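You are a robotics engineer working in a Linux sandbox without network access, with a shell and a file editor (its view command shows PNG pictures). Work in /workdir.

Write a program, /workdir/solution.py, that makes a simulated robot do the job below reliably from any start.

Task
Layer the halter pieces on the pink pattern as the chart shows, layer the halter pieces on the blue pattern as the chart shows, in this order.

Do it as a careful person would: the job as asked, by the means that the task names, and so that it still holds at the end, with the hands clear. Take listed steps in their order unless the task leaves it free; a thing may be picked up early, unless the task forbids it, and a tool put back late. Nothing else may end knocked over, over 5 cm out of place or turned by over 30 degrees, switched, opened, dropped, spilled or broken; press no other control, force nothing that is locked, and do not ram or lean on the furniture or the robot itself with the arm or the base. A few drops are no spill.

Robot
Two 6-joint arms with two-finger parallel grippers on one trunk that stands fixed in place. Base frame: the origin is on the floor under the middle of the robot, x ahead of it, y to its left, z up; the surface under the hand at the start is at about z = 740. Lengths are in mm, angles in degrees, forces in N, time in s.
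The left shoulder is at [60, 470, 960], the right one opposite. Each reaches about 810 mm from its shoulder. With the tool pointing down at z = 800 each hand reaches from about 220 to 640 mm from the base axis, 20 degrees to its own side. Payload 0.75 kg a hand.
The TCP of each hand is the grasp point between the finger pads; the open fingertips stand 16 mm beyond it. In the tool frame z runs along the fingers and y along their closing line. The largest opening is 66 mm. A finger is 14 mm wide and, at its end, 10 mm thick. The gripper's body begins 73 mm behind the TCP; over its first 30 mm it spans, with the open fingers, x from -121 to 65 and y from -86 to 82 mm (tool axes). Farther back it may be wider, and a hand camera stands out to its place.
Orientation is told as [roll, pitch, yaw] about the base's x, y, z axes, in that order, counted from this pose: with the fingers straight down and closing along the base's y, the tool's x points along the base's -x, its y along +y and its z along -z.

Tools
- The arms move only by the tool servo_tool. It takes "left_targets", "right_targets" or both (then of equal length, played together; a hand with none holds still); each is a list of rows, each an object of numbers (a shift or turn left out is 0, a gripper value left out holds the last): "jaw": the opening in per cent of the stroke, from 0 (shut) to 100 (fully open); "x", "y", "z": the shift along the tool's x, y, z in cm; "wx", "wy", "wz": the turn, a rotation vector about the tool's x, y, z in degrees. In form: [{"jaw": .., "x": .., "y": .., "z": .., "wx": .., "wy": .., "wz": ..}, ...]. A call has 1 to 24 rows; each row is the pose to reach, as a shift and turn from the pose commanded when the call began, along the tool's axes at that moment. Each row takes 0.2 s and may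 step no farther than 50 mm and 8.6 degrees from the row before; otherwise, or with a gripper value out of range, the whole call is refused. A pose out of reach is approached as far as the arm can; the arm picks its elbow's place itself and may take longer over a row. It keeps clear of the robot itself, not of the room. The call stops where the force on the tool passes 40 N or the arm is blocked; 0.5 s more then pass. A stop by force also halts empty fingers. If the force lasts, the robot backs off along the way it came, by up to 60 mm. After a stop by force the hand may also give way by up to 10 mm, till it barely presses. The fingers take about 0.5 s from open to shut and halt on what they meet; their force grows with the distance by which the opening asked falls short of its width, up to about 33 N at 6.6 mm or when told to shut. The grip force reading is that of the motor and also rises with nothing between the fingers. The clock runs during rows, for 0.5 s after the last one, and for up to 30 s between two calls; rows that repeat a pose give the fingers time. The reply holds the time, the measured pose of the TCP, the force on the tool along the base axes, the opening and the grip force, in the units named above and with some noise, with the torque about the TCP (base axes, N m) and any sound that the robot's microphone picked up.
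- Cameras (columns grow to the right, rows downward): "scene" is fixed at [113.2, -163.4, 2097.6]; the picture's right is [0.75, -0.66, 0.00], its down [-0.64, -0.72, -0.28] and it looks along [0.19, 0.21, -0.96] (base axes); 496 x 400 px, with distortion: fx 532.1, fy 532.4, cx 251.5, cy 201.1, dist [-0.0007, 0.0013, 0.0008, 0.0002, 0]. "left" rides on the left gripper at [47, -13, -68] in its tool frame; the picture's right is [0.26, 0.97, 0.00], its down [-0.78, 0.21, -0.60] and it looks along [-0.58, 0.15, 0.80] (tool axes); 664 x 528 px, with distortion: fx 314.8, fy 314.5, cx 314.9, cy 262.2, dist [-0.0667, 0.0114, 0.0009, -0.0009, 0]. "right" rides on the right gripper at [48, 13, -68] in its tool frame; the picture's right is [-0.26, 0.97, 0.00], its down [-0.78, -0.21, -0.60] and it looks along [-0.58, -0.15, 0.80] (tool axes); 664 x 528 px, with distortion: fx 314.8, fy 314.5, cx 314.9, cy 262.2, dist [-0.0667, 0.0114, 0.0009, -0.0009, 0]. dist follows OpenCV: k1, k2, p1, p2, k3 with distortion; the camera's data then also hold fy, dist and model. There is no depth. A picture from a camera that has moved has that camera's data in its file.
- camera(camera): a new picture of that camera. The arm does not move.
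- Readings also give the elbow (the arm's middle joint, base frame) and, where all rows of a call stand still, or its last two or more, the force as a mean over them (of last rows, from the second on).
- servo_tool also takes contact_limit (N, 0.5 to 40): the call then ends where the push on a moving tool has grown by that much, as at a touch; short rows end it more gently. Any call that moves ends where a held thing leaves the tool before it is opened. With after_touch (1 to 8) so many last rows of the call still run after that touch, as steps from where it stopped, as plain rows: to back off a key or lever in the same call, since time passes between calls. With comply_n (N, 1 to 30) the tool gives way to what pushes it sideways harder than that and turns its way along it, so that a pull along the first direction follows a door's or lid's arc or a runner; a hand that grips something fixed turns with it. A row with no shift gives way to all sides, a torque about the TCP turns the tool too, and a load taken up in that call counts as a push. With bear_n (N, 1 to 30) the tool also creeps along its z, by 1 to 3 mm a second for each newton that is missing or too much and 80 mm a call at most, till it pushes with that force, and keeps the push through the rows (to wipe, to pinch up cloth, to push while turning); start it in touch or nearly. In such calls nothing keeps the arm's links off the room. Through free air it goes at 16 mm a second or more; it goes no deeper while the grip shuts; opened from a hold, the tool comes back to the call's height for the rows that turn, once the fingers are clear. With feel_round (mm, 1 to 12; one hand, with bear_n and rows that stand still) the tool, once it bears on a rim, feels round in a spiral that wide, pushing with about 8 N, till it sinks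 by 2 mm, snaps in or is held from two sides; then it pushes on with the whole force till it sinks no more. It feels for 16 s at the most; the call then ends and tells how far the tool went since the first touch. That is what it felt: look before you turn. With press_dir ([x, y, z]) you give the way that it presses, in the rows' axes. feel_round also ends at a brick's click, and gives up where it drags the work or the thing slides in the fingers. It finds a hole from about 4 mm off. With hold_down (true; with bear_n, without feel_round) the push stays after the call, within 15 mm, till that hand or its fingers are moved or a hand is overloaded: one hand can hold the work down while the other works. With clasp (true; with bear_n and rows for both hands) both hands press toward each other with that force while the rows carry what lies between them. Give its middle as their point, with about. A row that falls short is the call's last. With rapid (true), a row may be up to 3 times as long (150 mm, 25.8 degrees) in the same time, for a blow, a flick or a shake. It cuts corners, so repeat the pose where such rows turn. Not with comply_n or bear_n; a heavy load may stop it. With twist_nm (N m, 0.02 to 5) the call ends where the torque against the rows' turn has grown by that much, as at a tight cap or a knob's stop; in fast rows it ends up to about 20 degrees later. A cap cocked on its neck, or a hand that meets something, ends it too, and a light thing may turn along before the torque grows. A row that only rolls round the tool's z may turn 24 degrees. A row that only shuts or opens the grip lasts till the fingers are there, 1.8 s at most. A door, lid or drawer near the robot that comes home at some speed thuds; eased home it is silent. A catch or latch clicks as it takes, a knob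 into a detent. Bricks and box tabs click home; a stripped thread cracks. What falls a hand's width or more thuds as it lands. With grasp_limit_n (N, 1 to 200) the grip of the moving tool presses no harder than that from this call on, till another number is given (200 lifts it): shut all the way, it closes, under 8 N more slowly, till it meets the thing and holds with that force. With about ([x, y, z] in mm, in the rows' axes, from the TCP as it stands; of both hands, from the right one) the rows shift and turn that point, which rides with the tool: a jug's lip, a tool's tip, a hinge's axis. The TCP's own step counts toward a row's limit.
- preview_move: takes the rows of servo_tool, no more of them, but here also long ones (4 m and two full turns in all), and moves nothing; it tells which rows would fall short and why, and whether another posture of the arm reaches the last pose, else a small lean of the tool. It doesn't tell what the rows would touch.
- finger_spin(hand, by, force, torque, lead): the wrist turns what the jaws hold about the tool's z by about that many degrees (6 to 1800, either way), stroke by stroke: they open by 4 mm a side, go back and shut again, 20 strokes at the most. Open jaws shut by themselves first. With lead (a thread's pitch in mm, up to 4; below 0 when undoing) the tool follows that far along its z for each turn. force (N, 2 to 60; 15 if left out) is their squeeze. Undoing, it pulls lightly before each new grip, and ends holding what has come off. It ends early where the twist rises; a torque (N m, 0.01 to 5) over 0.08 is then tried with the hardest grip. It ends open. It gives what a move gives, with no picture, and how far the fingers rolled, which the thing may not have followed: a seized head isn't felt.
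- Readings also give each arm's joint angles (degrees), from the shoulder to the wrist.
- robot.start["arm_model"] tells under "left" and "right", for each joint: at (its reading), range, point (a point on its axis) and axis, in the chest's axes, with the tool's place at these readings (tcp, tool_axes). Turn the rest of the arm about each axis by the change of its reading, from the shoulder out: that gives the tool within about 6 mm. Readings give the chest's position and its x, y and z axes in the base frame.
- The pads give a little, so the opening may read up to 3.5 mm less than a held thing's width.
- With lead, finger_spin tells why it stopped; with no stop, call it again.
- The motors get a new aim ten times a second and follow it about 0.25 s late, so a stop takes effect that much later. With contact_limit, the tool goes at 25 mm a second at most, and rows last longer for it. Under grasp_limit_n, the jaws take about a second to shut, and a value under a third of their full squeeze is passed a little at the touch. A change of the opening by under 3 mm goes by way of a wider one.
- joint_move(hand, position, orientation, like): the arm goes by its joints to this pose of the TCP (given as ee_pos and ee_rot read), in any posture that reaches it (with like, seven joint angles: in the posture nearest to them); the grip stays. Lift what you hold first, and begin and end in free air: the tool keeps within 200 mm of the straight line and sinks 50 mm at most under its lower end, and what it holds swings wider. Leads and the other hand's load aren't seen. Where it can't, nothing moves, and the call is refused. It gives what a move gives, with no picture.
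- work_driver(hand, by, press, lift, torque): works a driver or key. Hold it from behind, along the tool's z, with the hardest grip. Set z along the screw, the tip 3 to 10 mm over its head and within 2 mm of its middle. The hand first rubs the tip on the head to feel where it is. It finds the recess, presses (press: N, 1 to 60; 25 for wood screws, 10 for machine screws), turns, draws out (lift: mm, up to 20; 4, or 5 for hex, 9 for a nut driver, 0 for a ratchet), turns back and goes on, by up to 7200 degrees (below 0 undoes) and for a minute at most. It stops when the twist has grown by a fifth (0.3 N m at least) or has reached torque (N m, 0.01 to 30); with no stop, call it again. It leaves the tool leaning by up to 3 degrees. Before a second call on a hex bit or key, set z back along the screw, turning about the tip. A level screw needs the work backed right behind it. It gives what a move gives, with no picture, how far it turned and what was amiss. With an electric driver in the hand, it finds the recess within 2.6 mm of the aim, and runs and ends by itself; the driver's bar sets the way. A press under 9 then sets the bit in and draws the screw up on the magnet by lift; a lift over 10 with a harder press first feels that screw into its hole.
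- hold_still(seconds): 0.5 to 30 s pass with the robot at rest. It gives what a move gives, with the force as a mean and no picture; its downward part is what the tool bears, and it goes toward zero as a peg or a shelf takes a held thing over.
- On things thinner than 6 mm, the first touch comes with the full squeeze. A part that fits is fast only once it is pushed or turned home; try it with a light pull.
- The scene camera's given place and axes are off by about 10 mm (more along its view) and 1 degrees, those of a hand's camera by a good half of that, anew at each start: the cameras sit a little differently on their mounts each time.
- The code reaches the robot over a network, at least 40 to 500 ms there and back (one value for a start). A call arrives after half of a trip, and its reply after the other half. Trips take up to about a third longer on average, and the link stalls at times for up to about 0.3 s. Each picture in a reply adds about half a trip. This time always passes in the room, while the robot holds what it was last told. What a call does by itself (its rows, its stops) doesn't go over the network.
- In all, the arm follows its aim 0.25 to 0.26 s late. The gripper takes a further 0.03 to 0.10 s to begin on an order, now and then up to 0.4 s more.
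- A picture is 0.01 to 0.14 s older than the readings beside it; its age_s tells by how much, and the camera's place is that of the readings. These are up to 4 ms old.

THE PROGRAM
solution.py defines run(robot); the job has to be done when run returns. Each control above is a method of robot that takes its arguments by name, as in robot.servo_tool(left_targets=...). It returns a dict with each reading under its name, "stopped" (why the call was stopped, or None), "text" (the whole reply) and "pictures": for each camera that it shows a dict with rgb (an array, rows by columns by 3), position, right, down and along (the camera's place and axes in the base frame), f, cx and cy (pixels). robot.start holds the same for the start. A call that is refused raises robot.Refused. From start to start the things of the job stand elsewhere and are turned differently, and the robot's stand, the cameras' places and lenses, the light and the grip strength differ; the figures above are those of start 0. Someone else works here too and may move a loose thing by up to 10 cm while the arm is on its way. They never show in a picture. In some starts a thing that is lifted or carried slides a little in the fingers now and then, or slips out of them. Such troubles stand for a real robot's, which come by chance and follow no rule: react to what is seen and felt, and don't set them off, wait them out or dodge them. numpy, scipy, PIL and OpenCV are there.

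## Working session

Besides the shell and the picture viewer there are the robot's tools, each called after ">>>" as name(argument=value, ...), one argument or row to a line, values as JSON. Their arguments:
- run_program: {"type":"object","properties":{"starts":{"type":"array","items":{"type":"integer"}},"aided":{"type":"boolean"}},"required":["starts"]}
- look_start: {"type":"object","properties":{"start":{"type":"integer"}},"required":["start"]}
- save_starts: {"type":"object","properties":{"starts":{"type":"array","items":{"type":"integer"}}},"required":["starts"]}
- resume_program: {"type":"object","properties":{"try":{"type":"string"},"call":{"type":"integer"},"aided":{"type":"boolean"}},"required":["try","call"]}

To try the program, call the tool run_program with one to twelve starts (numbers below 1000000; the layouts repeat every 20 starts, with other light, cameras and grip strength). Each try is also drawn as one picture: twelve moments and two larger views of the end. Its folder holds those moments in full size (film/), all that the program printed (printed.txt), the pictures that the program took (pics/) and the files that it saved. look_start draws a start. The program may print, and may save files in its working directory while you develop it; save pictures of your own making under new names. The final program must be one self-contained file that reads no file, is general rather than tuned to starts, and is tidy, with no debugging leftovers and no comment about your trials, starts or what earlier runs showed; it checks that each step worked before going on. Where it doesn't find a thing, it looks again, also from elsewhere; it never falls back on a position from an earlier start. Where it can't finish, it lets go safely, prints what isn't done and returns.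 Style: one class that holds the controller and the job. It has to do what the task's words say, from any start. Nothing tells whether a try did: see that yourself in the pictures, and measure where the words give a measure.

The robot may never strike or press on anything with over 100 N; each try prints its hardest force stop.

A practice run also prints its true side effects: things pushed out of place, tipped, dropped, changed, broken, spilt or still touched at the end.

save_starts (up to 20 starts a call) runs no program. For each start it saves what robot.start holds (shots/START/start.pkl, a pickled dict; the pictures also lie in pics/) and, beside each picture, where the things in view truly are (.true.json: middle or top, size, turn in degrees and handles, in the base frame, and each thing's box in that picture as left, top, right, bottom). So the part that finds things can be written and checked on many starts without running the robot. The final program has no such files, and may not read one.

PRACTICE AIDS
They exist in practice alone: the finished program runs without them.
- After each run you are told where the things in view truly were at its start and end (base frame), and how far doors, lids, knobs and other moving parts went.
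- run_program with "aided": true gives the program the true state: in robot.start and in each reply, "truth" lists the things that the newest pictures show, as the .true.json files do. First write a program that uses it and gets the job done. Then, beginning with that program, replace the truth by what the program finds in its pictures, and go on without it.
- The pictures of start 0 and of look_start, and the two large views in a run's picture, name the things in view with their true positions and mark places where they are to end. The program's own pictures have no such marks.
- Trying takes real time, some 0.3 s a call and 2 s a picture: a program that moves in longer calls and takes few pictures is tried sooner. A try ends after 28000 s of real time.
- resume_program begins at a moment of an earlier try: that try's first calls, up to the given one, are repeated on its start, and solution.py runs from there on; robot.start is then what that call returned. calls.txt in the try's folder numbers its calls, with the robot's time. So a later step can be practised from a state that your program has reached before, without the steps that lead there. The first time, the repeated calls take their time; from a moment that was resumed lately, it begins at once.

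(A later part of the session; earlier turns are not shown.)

View /workdir/tmp/a.png

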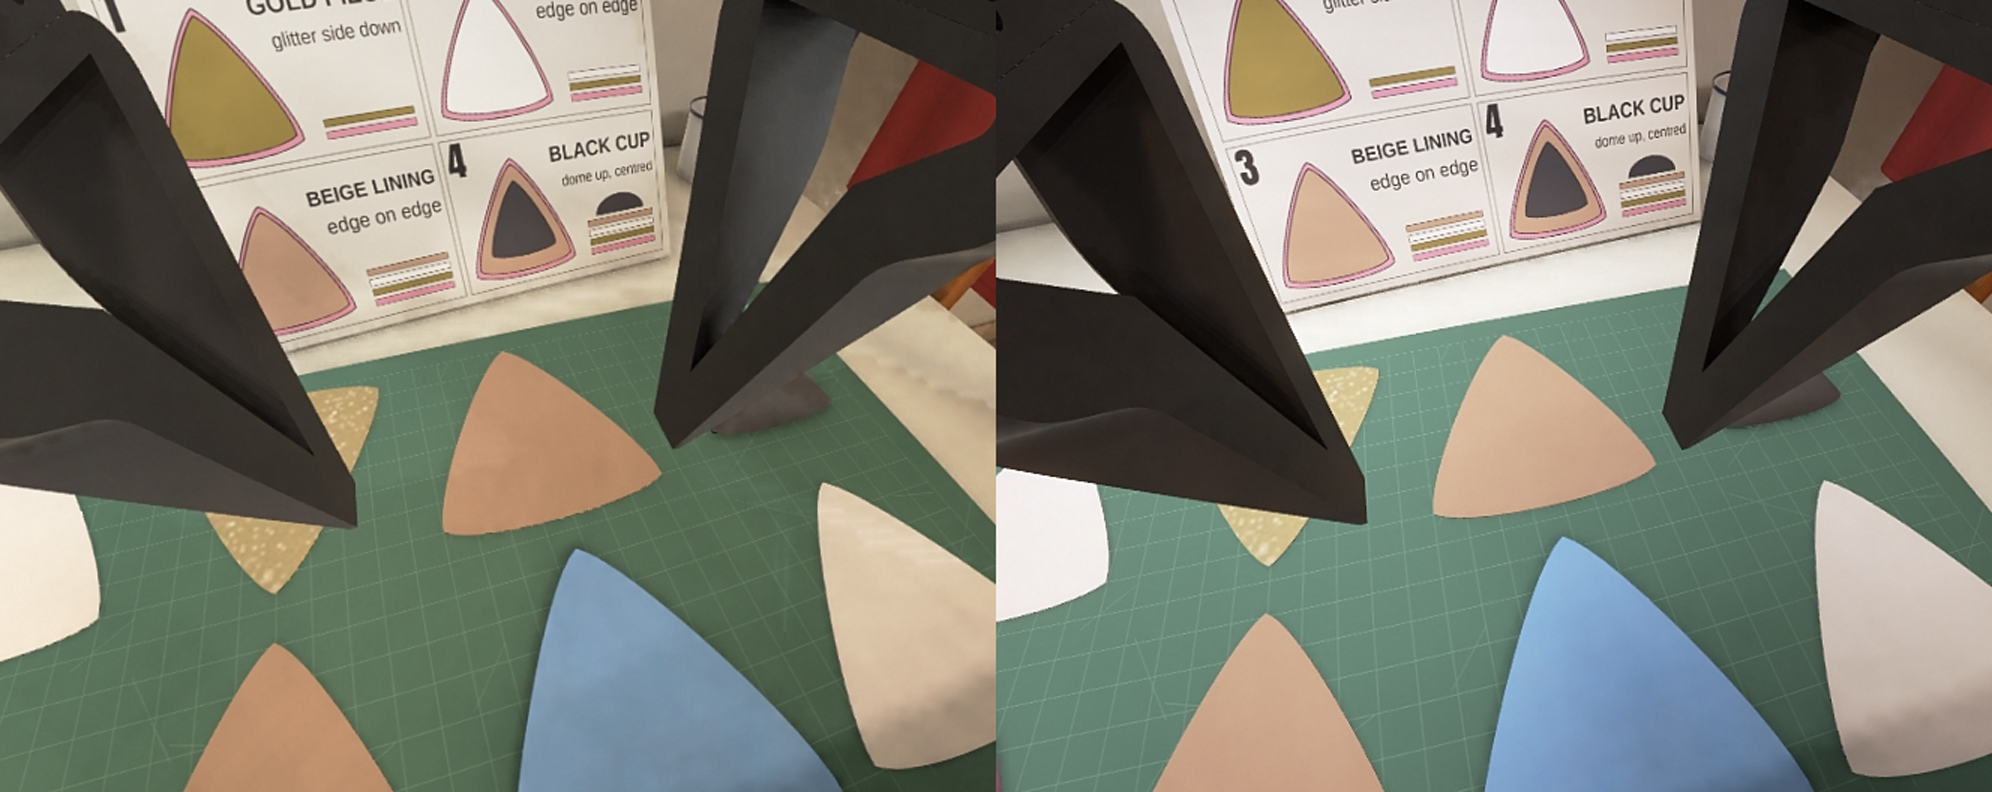

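```bash
mkdir -p /workdir/dev; cd /workdir/dev; cat > lib0.py <<'EOF'
import numpy as np, cv2, time, pickle, json
from scipy.spatial.transform import Rotation as Rot
np.set_printoptions(precision=1, suppress=True, linewidth=160)
R0 = np.diag([-1.0, 1.0, -1.0])
def rpy2R(rpy): return Rot.from_euler('xyz', rpy, degrees=True).as_matrix() @ R0
def R2rpy(R): return Rot.from_matrix(R @ R0.T).as_euler('xyz', degrees=True)
class B:
    def __init__(s, robot):
        s.r = robot; s.last = robot.start; s.t0=time.time()
        s.cmd = {h: s.pose(h) for h in ('left', 'right')}
    def pose(s, h):
        return np.array(s.last[h + '_ee_pos'], float), rpy2R(s.last[h + '_ee_rot'])
    def show(s, h, tag=''):
        l = s.last
        print(f"{tag:14s} t={l['time_s']:.1f} {h} pos", l[h+'_ee_pos'], 'rot', l[h+'_ee_rot'], 'cmd', s.cmd[h][0], R2rpy(s.cmd[h][1]), 'F', l[h+'_wrist_force'], 'open', l[h+'_opening'], l[h+'_grasp_force'], 'stop', l['stopped'], 'pics', list(l.get('pictures') or []), flush=True)
    def rows(s, h, way, step=40, astep=8):
        p0, Rc = s.cmd[h]; p, R = p0, Rc; out = []
        for (q, Q, jaw) in way:
            q = p if q is None else np.array(q, float); Q = R if Q is None else Q
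            rv = Rot.from_matrix(R.T @ Q).as_rotvec()
            n = int(max(1, np.ceil(np.linalg.norm(q - p) / step), np.ceil(np.degrees(np.linalg.norm(rv)) / astep)))
            for k in range(1, n + 1):
                out.append((p + (q - p) * k / n, R @ Rot.from_rotvec(rv * k / n).as_matrix(), jaw))
            p, R = q, Q
        return out
    def play(s, h, poses, **kw):
        for i in range(0, len(poses), 24):
            p0, Rc = s.cmd[h]; rows = []
            for p, R, jaw in poses[i:i+24]:
                d = Rc.T @ (p - p0) / 10; w = Rot.from_matrix(Rc.T @ R).as_rotvec(degrees=True)
                row = dict(x=d[0], y=d[1], z=d[2], wx=w[0], wy=w[1], wz=w[2])
                if jaw is not None: row['jaw'] = jaw
                rows.append({k: float(v) for k, v in row.items()})
            s.last = s.r.servo_tool(**{h + '_targets': rows}, **kw)
            s.cmd[h] = (p, R)
            if s.last['stopped']:
                s.cmd[h] = s.pose(h); break
        return s.last
    def go(s, h, p=None, R=None, jaw=None, step=40, astep=8, tag='go', **kw):
        s.play(h, s.rows(h, [(p, R, jaw)], step, astep), **kw); s.show(h, tag); return s.last
    def cam(s, c):
        r = s.r.camera(camera=c); return r
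    def look_at(s, h, eye, target):
        pass
def truth(r, names=None):
    t = r.get('truth')
    if t is None: return
    if isinstance(t, dict): t = t.get('things', t)
    for x in t:
        if names is None or any(n in x['name'] for n in names): print('   T', {k: v for k, v in x.items() if k != 'box'})
EOF
cat > e1.py <<'EOF'
def run(robot):
    b = B(robot); h='left'
    print(type(robot.start['truth'])); 
    r=b.go(h, [471,293,900], rpy2R([0,0,0]))
    print(r['text']); print(r.keys())
    b.go('right', [400,60,860], rpy2R([0,0,80]))
    r=b.cam('right'); print(r['text']); truth(r,['mesh'])
    b.cam('left')
    b.go(h, [471,293,790], None, jaw=60)
    b.cam('left'); b.cam('right')
    r=b.go(h, [471,293,740], None, step=5, contact_limit=5)
    print(r['text'])
    b.cam('left'); b.cam('right')
    r=b.play(h, [(*b.cmd[h],60)]*4+[(*b.cmd[h],0)]*4, bear_n=5); b.show(h,'pinch'); print(r['text'])
    b.cam('left'); r=b.cam('right');truth(r,['mesh'])
    b.cmd[h]=b.pose(h)
    b.go(h, b.cmd[h][0]+[0,0,40], None, step=10)
    b.cam('left'); r=b.cam('right');truth(r,['mesh'])
    b.go(h, b.cmd[h][0]+[0,0,70], None, step=10)
    b.cam('left'); r=b.cam('right');truth(r,['mesh'])
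    b.go(h, b.cmd[h][0]+[0,0,-108], None, step=10)
    b.cam('left'); r=b.cam('right');truth(r,['mesh'])
    b.go(h, jaw=60)
    b.go(h, b.cmd[h][0]+[0,0,100], None, step=20)
    b.cam('left'); r=b.cam('right');truth(r,['mesh'])
EOF
cat lib0.py e1.py > ../solution.py
```

```text
(no output)
```

>>> run_program(
  starts=[2],
  aided=true,
)

```text
start 2: the program ran to its end; ended at 26 s after 26 calls; force stops 0; side effects: none; picture: runs/003_start2/film.png
truly, at the start (base frame, mm): gold piece middle [329.0, 466.0, 750.0]; gold piece middle [505.0, 120.0, 750.0]; mesh piece middle [471.0, 293.0, 750.0]; mesh piece middle [295.0, -226.0, 750.0]; lining piece middle [295.0, 120.0, 750.0]; lining piece middle [471.0, -53.0, 750.0]; triangle cup middle [476.0, 466.0, 763.0]; triangle cup middle [476.0, -226.0, 763.0]; pink pattern middle [312.0, 293.0, 751.0], turned -90.0 degrees; blue pattern middle [312.0, -53.0, 751.0], turned -90.0 degrees; green work board middle [400.0, 120.0, 744.0], turned -90.0 degrees; chart middle [729.0, -34.0, 873.0], turned -85.0 degrees
truly, at the end (base frame, mm): gold piece middle [329.0, 466.0, 750.0]; gold piece middle [505.0, 120.0, 750.0]; mesh piece middle [474.0, 316.0, 762.0]; mesh piece middle [295.0, -226.0, 750.0]; lining piece middle [295.0, 120.0, 750.0]; lining piece middle [471.0, -53.0, 750.0]; triangle cup middle [476.0, 466.0, 763.0]; triangle cup middle [476.0, -226.0, 763.0]; pink pattern middle [312.0, 293.0, 751.0], turned -90.0 degrees; blue pattern middle [312.0, -53.0, 751.0], turned -90.0 degrees; green work board middle [400.0, 120.0, 744.0], turned -90.0 degrees; chart middle [729.0, -34.0, 873.0], turned -85.0 degrees
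 777.0}
   T {'name': 'mesh piece', 'centre': [295.0, -226.0, 750.0], 'corners': [[275.0, -293.0, 750.0], [387.0, -226.0, 750.0], [249.0, -153.0, 750.0], [245.0, -293.0, 750.0]], 'top_z': 750.0}
go             t=16.4 left pos [468.4, 293.7, 782.1] rot [0.3, 1.3, 0.2] cmd [477.5 291.5 805.9] [-0.6 -1.1  0.3] F [-2.0, 0.5, -8.1] open 2.2 5.9 stop None pics []
   T {'name': 'mesh piece', 'centre': [462.0, 294.0, 760.0], 'corners': [[533.0, 288.0, 752.0], [547.0, 310.0, 750.0], [414.0, 344.0, 750.0], [414.0, 236.0, 750.0]], 'top_z': 788.0}
   T {'name': 'mesh piece', 'centre': [295.0, -226.0, 750.0], 'corners': [[275.0, -293.0, 750.0], [387.0, -226.0, 750.0], [249.0, -153.0, 750.0], [245.0, -293.0, 750.0]], 'top_z': 750.0}
go             t=18.7 left pos [470.5, 292.8, 852.3] rot [0.3, 1.4, 0.3] cmd [477.5 291.5 875.9] [-0.6 -1.1  0.3] F [-1.9, 1.7, -8.8] open 2.2 5.7 stop None pics []
   T {'name': 'mesh piece', 'centre': [463.0, 292.0, 818.0], 'corners': [[419.0, 258.0, 796.0], [515.0, 272.0, 809.0], [514.0, 320.0, 818.0], [413.0, 309.0, 793.0]], 'top_z': 851.0}
   T {'name': 'mesh piece', 'centre': [295.0, -226.0, 750.0], 'corners': [[275.0, -293.0, 750.0], [387.0, -226.0, 750.0], [249.0, -153.0, 750.0], [245.0, -293.0, 750.0]], 'top_z': 750.0}
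go             t=21.6 left pos [479.1, 288.8, 768.2] rot [-0.9, -1.4, 0.3] cmd [477.5 291.5 767.9] [-0.6 -1.1  0.3] F [3.5, -1.6, 6.3] open 2.6 6.0 stop None pics []
   T {'name': 'mesh piece', 'centre': [478.0, 300.0, 759.0], 'corners': [[426.0, 278.0, 765.0], [550.0, 299.0, 769.0], [553.0, 308.0, 756.0], [427.0, 313.0, 770.0]], 'top_z': 788.0}
   T {'name': 'mesh piece', 'centre': [295.0, -226.0, 750.0], 'corners': [[275.0, -293.0, 750.0], [387.0, -226.0, 750.0], [249.0, -153.0, 750.0], [245.0, -293.0, 750.0]], 'top_z': 750.0}
go             t=23.7 left pos [479.2, 288.7, 767.9] rot [-0.9, -1.5, 0.3] cmd [477.5 291.5 767.9] [-0.6 -1.1  0.3] F [2.4, -0.3, 0.5] open 39.8 0.0 stop None pics []
go             t=25.3 left pos [470.1, 292.6, 844.3] rot [0.3, 1.2, 0.3] cmd [477.5 291.5 867.9] [-0.6 -1.1  0.3] F [-2.1, 1.9, -9.2] open 39.8 0.1 stop None pics []
   T {'name': 'mesh piece', 'centre': [474.0, 316.0, 762.0], 'corners': [[422.0, 279.0, 752.0], [544.0, 311.0, 759.0], [544.0, 339.0, 760.0], [419.0, 312.0, 759.0]], 'top_z': 789.0}
   T {'name': 'mesh piece', 'centre': [295.0, -226.0, 750.0], 'corners': [[275.0, -293.0, 750.0], [387.0, -226.0, 750.0], [249.0, -153.0, 750.0], [245.0, -293.0, 750.0]], 'top_z': 750.0}
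```

```bash
cd /workdir; ls runs/003_start2 runs/003_start2/pics runs/003_start2/film; grep -v "295.0, -226" runs/003_start2/printed.txt | head -120 | cut -c1-330; cat runs/003_start2/calls.txt | cut -c1-150
```

```text
runs/003_start2:
calls.txt
film
film.png
pics
printed.txt
solution.py

runs/003_start2/film:
00_0s.png
01_0s.png
02_5s.png
03_5s.png
04_5s.png
05_15s.png
06_15s.png
07_22s.png
08_22s.png
09_22s.png
10_26s.png
11_26s.png

runs/003_start2/pics:
000_left.json
000_left.png
000_right.json
000_right.png
000_scene.json
000_scene.png
003_right.json
003_right.png
004_left.json
004_left.png
007_left.json
007_left.png
008_right.json
008_right.png
010_left.json
010_left.png
011_right.json
011_right.png
014_left.json
014_left.png
015_right.json
015_right.png
017_left.json
017_left.png
018_right.json
018_right.png
020_left.json
020_left.png
021_right.json
021_right.png
024_left.json
024_left.png
025_right.json
025_right.png
028_left.json
028_left.png
029_right.json
029_right.png
<class 'list'>
go             t=1.8 left pos [466.6, 292.9, 902.2] rot [0.0, 0.3, 0.2] cmd [471. 293. 900.] [0. 0. 0.] F [-14.5, 6.3, -0.7] open 65.9 0.0 stop None pics []
time_s: 1.8
left_ee_pos: [466.6, 292.9, 902.2]
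left_ee_rot: [0.0, 0.3, 0.2]
left_wrist_force: [-14.5, 6.3, -0.7]
left_ft_torque: [0.11, 0.29, 0.05]
left_opening: 65.9
left_grasp_force: 0.0
left_joint angles: [23.5, 21.9, 0.0, 90.5, 0.1, 68.0, 23.6]
left_elbow: [210.8, 403.1, 1216.8]
right_ee_pos: [353.5, -11.8, 952.2]
right_ee_rot: [-0.7, 0.4, 0.0]
right_wrist_force: [7.6, 11.8, 3.7]
right_ft_torque: [-0.24, 0.19, 0.0]
right_opening: 66.0
right_grasp_force: 0.0
right_joint angles: [57.4, 42.7, 0.0, 45.0, 0.0, 93.1, 57.3]
right_elbow: [192.4, -258.9, 1138.3]
left joints allow a turn about the tool's z of: [190.0, -150.0]
chest position: [-0.0, 0.1, 960.0]
chest axes: [[1.0, 0.0, 0.0], [0.0, 1.0, 0.0], [0.0, 0.0, 1.0]]
dict_keys(['stopped', 'text', 'time_s', 'left_ee_pos', 'left_ee_rot', 'left_wrist_force', 'left_ft_torque', 'left_opening', 'left_grasp_force', 'left_joint angles', 'left_elbow', 'right_ee_pos', 'right_ee_rot', 'right_wrist_force', 'right_ft_torque', 'right_opening', 'right_grasp_force', 'right_joint angles', 'right_elbow', "lef
go             t=3.7 right pos [376.8, 24.5, 911.4] rot [0.0, -0.3, 40.7] cmd [400.  60. 860.] [ 0.  0. 80.] F [-3.5, -5.4, 1.2] open 66.0 0.1 stop None pics []
taken
   T {'name': 'mesh piece', 'centre': [471.0, 293.0, 750.0], 'corners': [[425.0, 220.0, 750.0], [563.0, 293.0, 750.0], [451.0, 360.0, 750.0], [421.0, 360.0, 750.0]], 'top_z': 750.0}
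go             t=5.1 left pos [472.6, 290.6, 798.2] rot [-0.5, -0.4, 0.3] cmd [471. 293. 790.] [0. 0. 0.] F [4.9, -1.4, 4.9] open 40.2 0.0 stop None pics []
go             t=7.6 left pos [473.9, 290.2, 766.1] rot [-0.5, -0.5, 0.6] cmd [473.9 290.2 766.1] [-0.5 -0.5  0.6] F [5.8, -2.2, 1.9] open 39.5 0.0 stop stopped in row 8 (left hand): the force on the tool changed by as much as was asked; the commanded pose now lies on the row's line, as far along as the tool got pics []
time_s: 7.6
left_ee_pos: [473.9, 290.2, 766.1]
left_ee_rot: [-0.5, -0.5, 0.6]
left_wrist_force: [5.8, -2.2, 1.9]
left_ft_torque: [0.28, 0.36, 0.06]
left_opening: 39.5
left_grasp_force: 0.0
left_joint angles: [23.3, 36.4, 0.0, 95.5, 0.4, 47.5, 23.6]
left_elbow: [266.8, 382.0, 1164.6]
right_ee_pos: [377.1, 24.4, 911.4]
right_ee_rot: [0.0, -0.3, 40.8]
right_wrist_force: [0.7, 1.6, 0.6]
right_ft_torque: [-0.2, 0.14, -0.01]
right_opening: 66.0
right_grasp_force: 0.0
right_joint angles: [57.4, 63.5, 0.0, 12.9, -0.1, 103.4, 16.5]
right_elbow: [218.7, -221.0, 1040.7]
left joints allow a turn about the tool's z of: [190.0, -150.0]
chest position: [-0.1, 0.0, 960.0]
chest axes: [[1.0, 0.0, 0.0001], [0.0, 1.0, 0.0001], [-0.0001, -0.0001, 1.0]]
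stopped in row 8 (left hand): the force on the tool changed by as much as was asked; the commanded pose now lies on the row's line, as far along as the tool got
pinch          t=14.8 left pos [477.5, 291.5, 765.9] rot [-0.6, -1.1, 0.3] cmd [473.9 290.2 766.1] [-0.5 -0.5  0.6] F [-10.7, 5.9, 9.6] open 2.3 6.4 stop None pics []
time_s: 14.8
left_ee_pos: [477.5, 291.5, 765.9]
left_ee_rot: [-0.6, -1.1, 0.3]
left_wrist_force: [-10.7, 5.9, 9.6]
left_mean force: [-8.36, 5.07, 9.89]
left_ft_torque: [0.01, -0.29, -0.09]
left_opening: 2.3
left_grasp_force: 6.4
left_joint angles: [23.1, 36.5, 0.0, 95.4, 0.2, 46.9, 23.2]
left_elbow: [267.4, 380.7, 1167.0]
right_ee_pos: [376.7, 23.8, 902.0]
right_ee_rot: [-0.3, 0.6, 40.8]
right_wrist_force: [3.5, 4.5, -2.9]
right_mean force: [4.08, 6.24, -1.92]
right_ft_torque: [-0.2, 0.16, 0.01]
right_opening: 66.0
right_grasp_force: 0.1
right_joint angles: [57.4, 63.6, 0.0, 14.6, -0.1, 102.5, 16.5]
right_elbow: [219.8, -222.1, 1040.7]
left joints allow a turn about the tool's z of: [190.0, -150.0]
chest position: [-0.2, 0.1, 960.0]
chest axes: [[1.0, 0.0, 0.0002], [0.0, 1.0, 0.0], [-0.0002, 0.0, 1.0]]
   T {'name': 'mesh piece', 'centre': [473.0, 291.0, 753.0], 'corners': [[512.0, 260.0, 750.0], [559.0, 302.0, 750.0], [427.0, 347.0, 750.0], [424.0, 230.0, 750.0]], 'top_z': 777.0}
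go             t=16.4 left pos [468.4, 293.7, 782.1] rot [0.3, 1.3, 0.2] cmd [477.5 291.5 805.9] [-0.6 -1.1  0.3] F [-2.0, 0.5, -8.1] open 2.2 5.9 stop None pics []
   T {'name': 'mesh piece', 'centre': [462.0, 294.0, 760.0], 'corners': [[533.0, 288.0, 752.0], [547.0, 310.0, 750.0], [414.0, 344.0, 750.0], [414.0, 236.0, 750.0]], 'top_z': 788.0}
go             t=18.7 left pos [470.5, 292.8, 852.3] rot [0.3, 1.4, 0.3] cmd [477.5 291.5 875.9] [-0.6 -1.1  0.3] F [-1.9, 1.7, -8.8] open 2.2 5.7 stop None pics []
   T {'name': 'mesh piece', 'centre': [463.0, 292.0, 818.0], 'corners': [[419.0, 258.0, 796.0], [515.0, 272.0, 809.0], [514.0, 320.0, 818.0], [413.0, 309.0, 793.0]], 'top_z': 851.0}
go             t=21.6 left pos [479.1, 288.8, 768.2] rot [-0.9, -1.4, 0.3] cmd [477.5 291.5 767.9] [-0.6 -1.1  0.3] F [3.5, -1.6, 6.3] open 2.6 6.0 stop None pics []
   T {'name': 'mesh piece', 'centre': [478.0, 300.0, 759.0], 'corners': [[426.0, 278.0, 765.0], [550.0, 299.0, 769.0], [553.0, 308.0, 756.0], [427.0, 313.0, 770.0]], 'top_z': 788.0}
go             t=23.7 left pos [479.2, 288.7, 767.9] rot [-0.9, -1.5, 0.3] cmd [477.5 291.5 767.9] [-0.6 -1.1  0.3] F [2.4, -0.3, 0.5] open 39.8 0.0 stop None pics []
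go             t=25.3 left pos [470.1, 292.6, 844.3] rot [0.3, 1.2, 0.3] cmd [477.5 291.5 867.9] [-0.6 -1.1  0.3] F [-2.1, 1.9, -9.2] open 39.8 0.1 stop None pics []
   T {'name': 'mesh piece', 'centre': [474.0, 316.0, 762.0], 'corners': [[422.0, 279.0, 752.0], [544.0, 311.0, 759.0], [544.0, 339.0, 760.0], [419.0, 312.0, 759.0]], 'top_z': 789.0}
1 1.8 s servo_tool
2 3.7 s servo_tool
3 3.8 s camera
4 3.9 s camera
5 5.1 s servo_tool
6 5.2 s camera
7 5.3 s camera
8 7.6 s servo_tool
9 7.7 s camera
10 7.8 s camera
11 14.8 s servo_tool
12 14.9 s camera
13 15.0 s camera
14 16.4 s servo_tool
15 16.5 s camera
16 16.6 s camera
17 18.7 s servo_tool
18 18.7 s camera
19 18.8 s camera
20 21.6 s servo_tool
21 21.7 s camera
22 21.8 s camera
23 23.7 s servo_tool
24 25.3 s servo_tool
25 25.4 s camera
26 25.5 s camera
```

View /workdir/runs/003_start2/film.png

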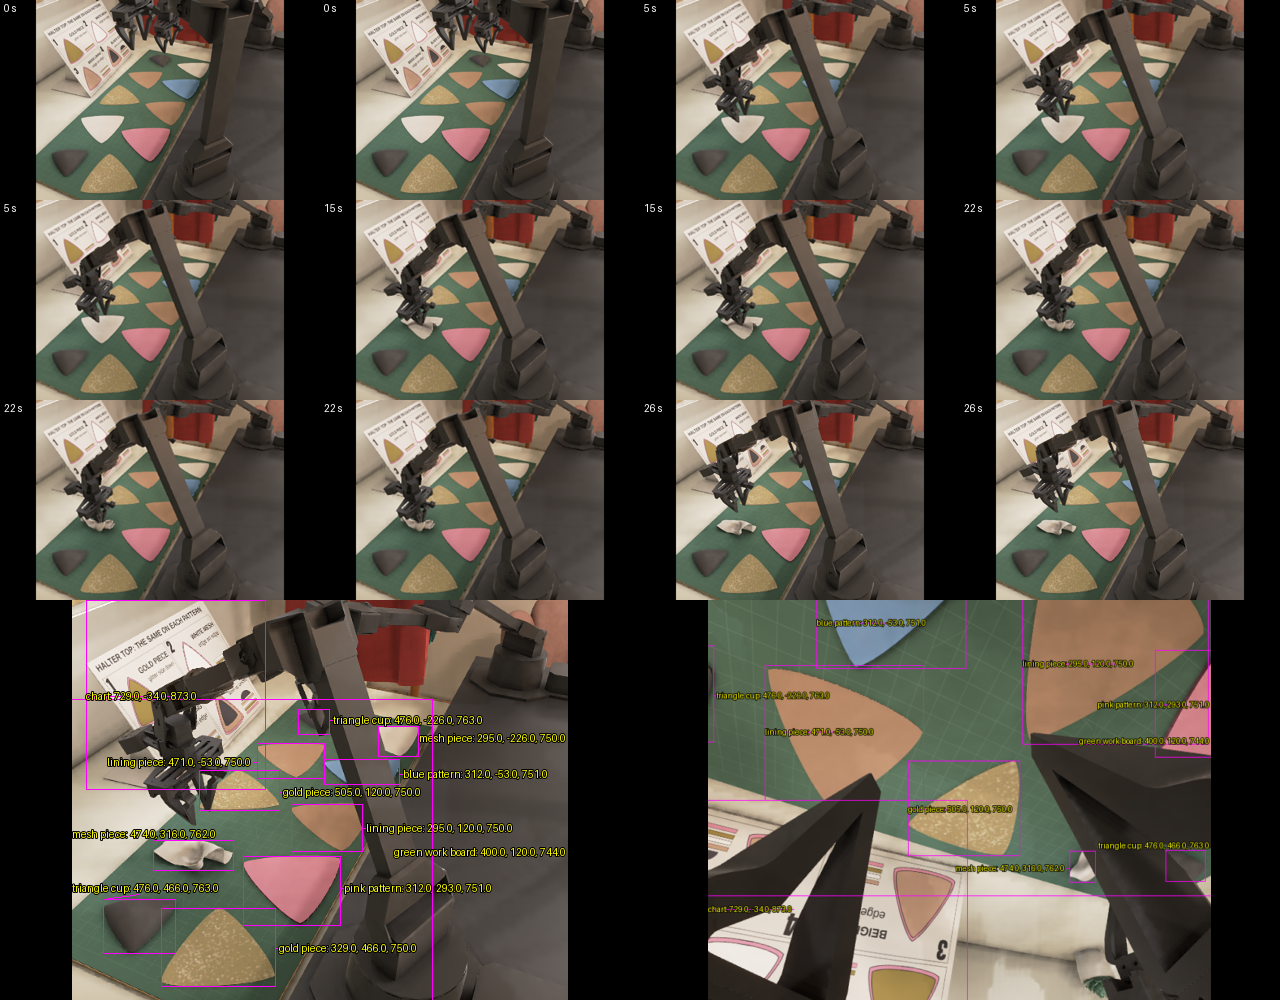

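```bash
cd /workdir; cat > dev/mont.py <<'EOF'
import sys,cv2,numpy as np,glob,os
# usage: mont.py out cols scale files...
out,cols,scale=sys.argv[1],int(sys.argv[2]),float(sys.argv[3])
ims=[]
for f in sys.argv[4:]:
    a=cv2.imread(f)
    if 'left' in os.path.basename(f) or 'right' in os.path.basename(f): a=cv2.rotate(a,cv2.ROTATE_180)
    a=cv2.resize(a,(int(664*scale),int(528*scale)),interpolation=cv2.INTER_AREA if scale<1 else cv2.INTER_CUBIC)
    cv2.putText(a,os.path.basename(f)[:-4],(4,16),0,0.5,(0,255,255),1)
    ims.append(a)
while len(ims)%cols: ims.append(np.zeros_like(ims[0]))
cv2.imwrite(out,np.vstack([np.hstack(ims[i:i+cols]) for i in range(0,len(ims),cols)]))
EOF
python3 dev/mont.py tmp/a.png 3 0.85 runs/003_start2/pics/0{04,07,10,14,17,20,24,28}_left.png runs/003_start2/pics/021_right.png
```

```text
(no output)
```

View /workdir/tmp/a.png

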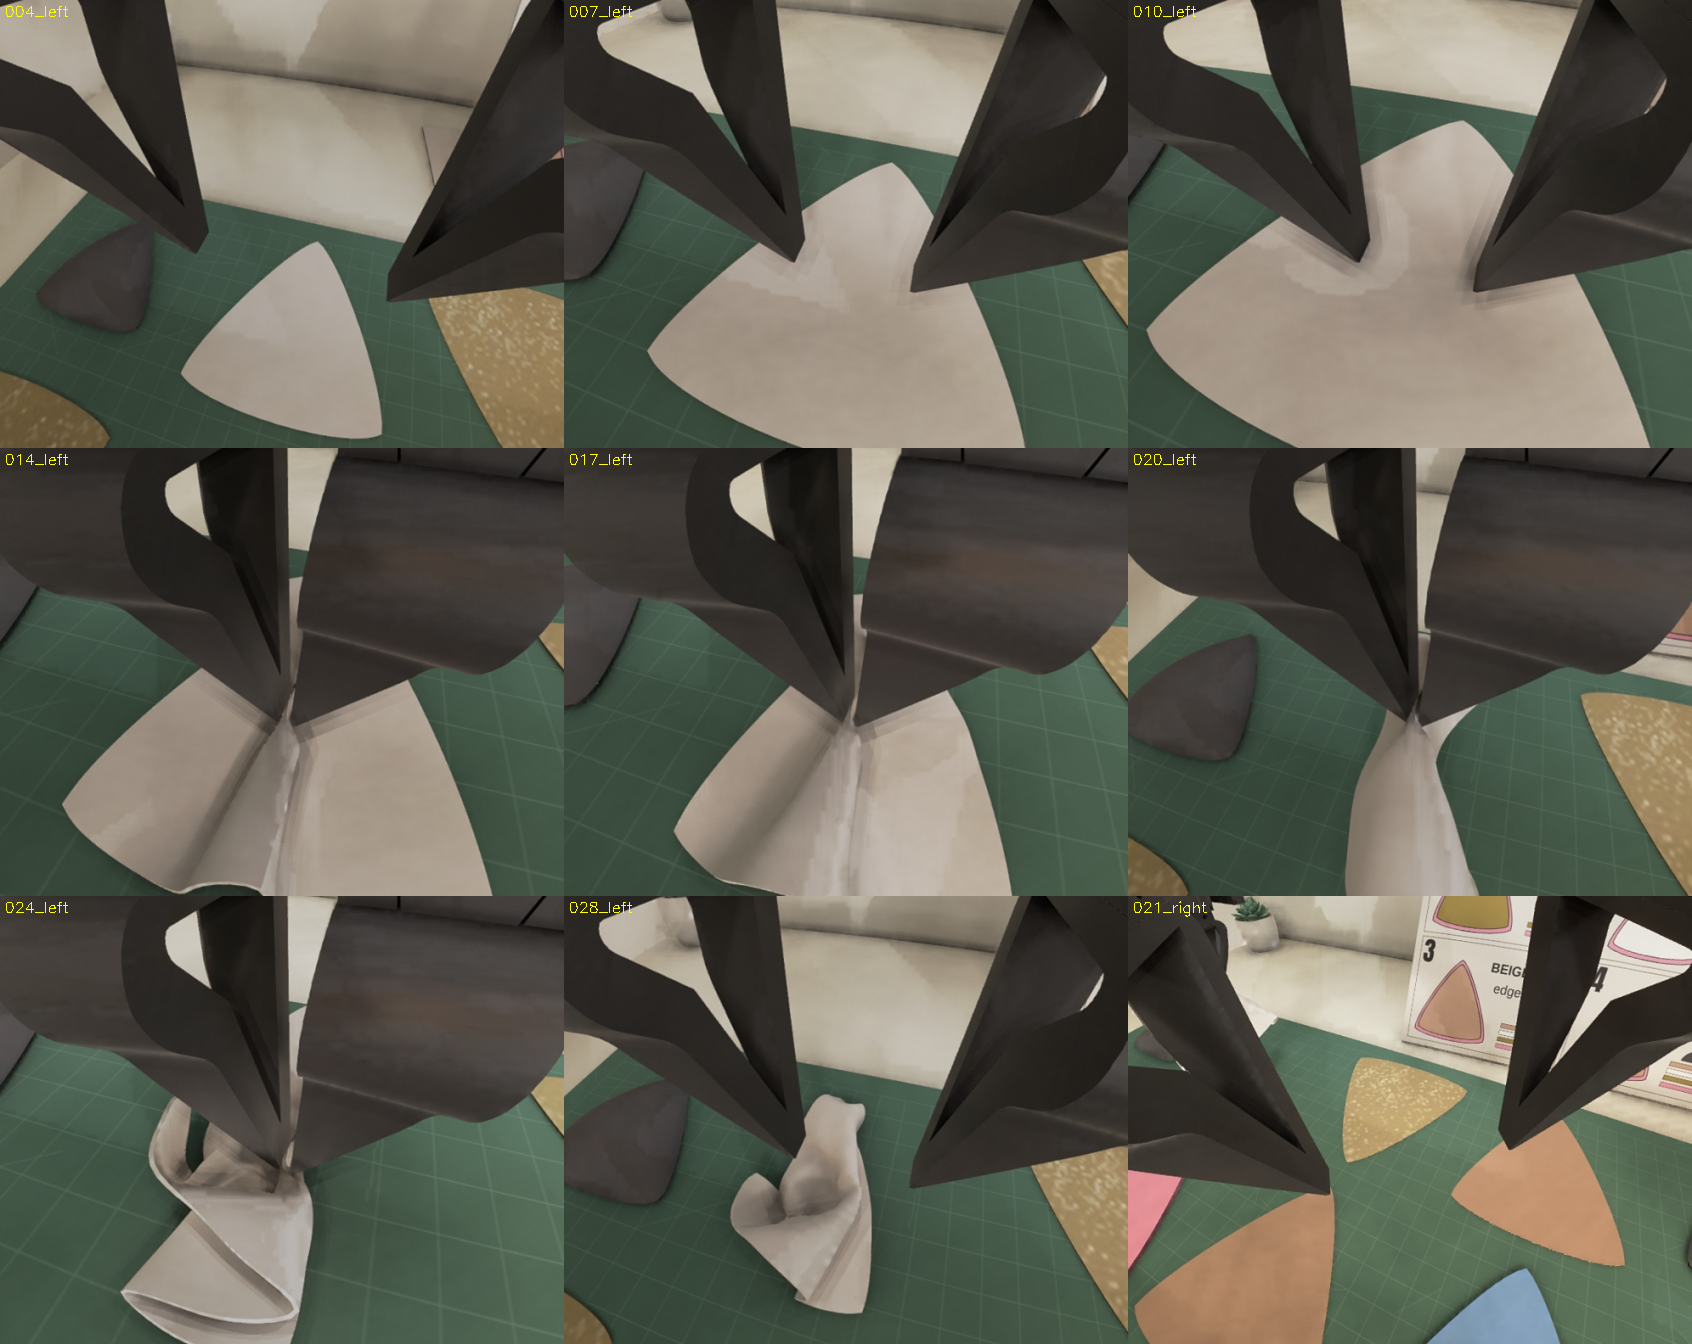

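```bash
cd /workdir; cat > dev/vis0.py <<'EOF'
import numpy as np, cv2, json, pickle
from scipy.spatial.transform import Rotation as Rot
def loadpic(path):
    d=json.load(open(path.replace('.png','.json'))); d['rgb']=cv2.imread(path)[:,:,::-1].copy()
    for k in ('position','right','down','along','dist'): d[k]=np.array(d[k],float)
    return d
def camR(p):
    R=np.c_[p['right'],p['down'],p['along']]; u,_,v=np.linalg.svd(R); return u@v
def K(p): return np.array([[p['f'],0,p['cx']],[0,p['fy'],p['cy']],[0,0,1.]])
def proj(p,R,c,X):
    Y=(X-c)@R
    return cv2.projectPoints(Y.reshape(-1,1,3),np.zeros(3),np.zeros(3),K(p),p['dist'])[0].reshape(-1,2)
def rectify(p,R,c,x0,x1,y0,y1,z,res=1.0):
    xs=np.arange(x1,x0,-res); ys=np.arange(y1,y0,-res)
    X=np.stack(np.meshgrid(xs,ys,indexing='ij'),-1); X=np.concatenate([X,np.full(X.shape[:2]+(1,),z)],-1)
    Y=(X.reshape(-1,3)-c)@R
    uv=proj(p,R,c,X.reshape(-1,3)); uv[(Y[:,2]<1)|(np.hypot(Y[:,0],Y[:,1])>1.8*Y[:,2])]=-10
    uv=uv.reshape(X.shape[0],X.shape[1],2).astype(np.float32)
    return cv2.remap(p['rgb'],uv[...,0],uv[...,1],cv2.INTER_CUBIC)
EOF
python3 -c "
import sys; sys.path.insert(0,'dev')
from vis0 import *
out=[]
for f in ['shots/7/pics/000_right.png','runs/003_start2/pics/003_right.png']:
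    p=loadpic(f); out.append(rectify(p,camR(p),p['position'],250,650,-250,250,749,0.5))
cv2.imwrite('tmp/a.png',np.hstack(out)[:,:,::-1])
"
python3 - <<'EOF'
import pickle,numpy as np
np.set_printoptions(precision=2,suppress=True,linewidth=150)
for i in (0,1,2):
  d=pickle.load(open(f'/workdir/shots/{i}/start.pkl','rb'))
  for h in ('left','right'):
    m=d['arm_model'][h]; P=np.array(m['point']+[m['tcp']]); print(h,m['at'],np.linalg.norm(np.diff(P,axis=0),axis=1), np.array(m['tcp'])+[0,0,960]-d[h+'_ee_pos'])
EOF
```

```text
left [14.83, 1.15, 0.0, 93.0, 0.0, 86.54, 14.67] [ 48.     0.   305.82 199.95 100.01 104.71  95.01] [-0.1  0.   0. ]
right [54.9, 32.02, 0.0, 48.65, 0.05, 100.14, 54.79] [ 48.1    0.   305.84 199.98 100.02 104.81  95.01] [ 0.  -0.1  0.2]
left [60.97, 21.37, 0.0, 56.97, 0.11, 102.49, 60.8] [ 48.     0.   305.9  199.92 100.04 104.71  95.01] [ 0.1  0.1 -0.1]
right [41.78, 12.32, 0.0, 79.81, 0.06, 88.48, 41.64] [ 48.1    0.   305.86 200.   100.   104.81  95.01] [0.1 0.2 0.2]
left [38.65, -0.53, 0.0, 85.97, 0.16, 95.18, 38.55] [ 48.     0.   305.8  200.05 100.01 104.71  95.01] [0.  0.  0.2]
right [57.36, 42.75, 0.0, 44.61, 0.03, 93.51, 57.27] [ 48.1    0.   305.86 199.99 100.08 104.71  95.01] [-0.2  0.2  0. ]
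```

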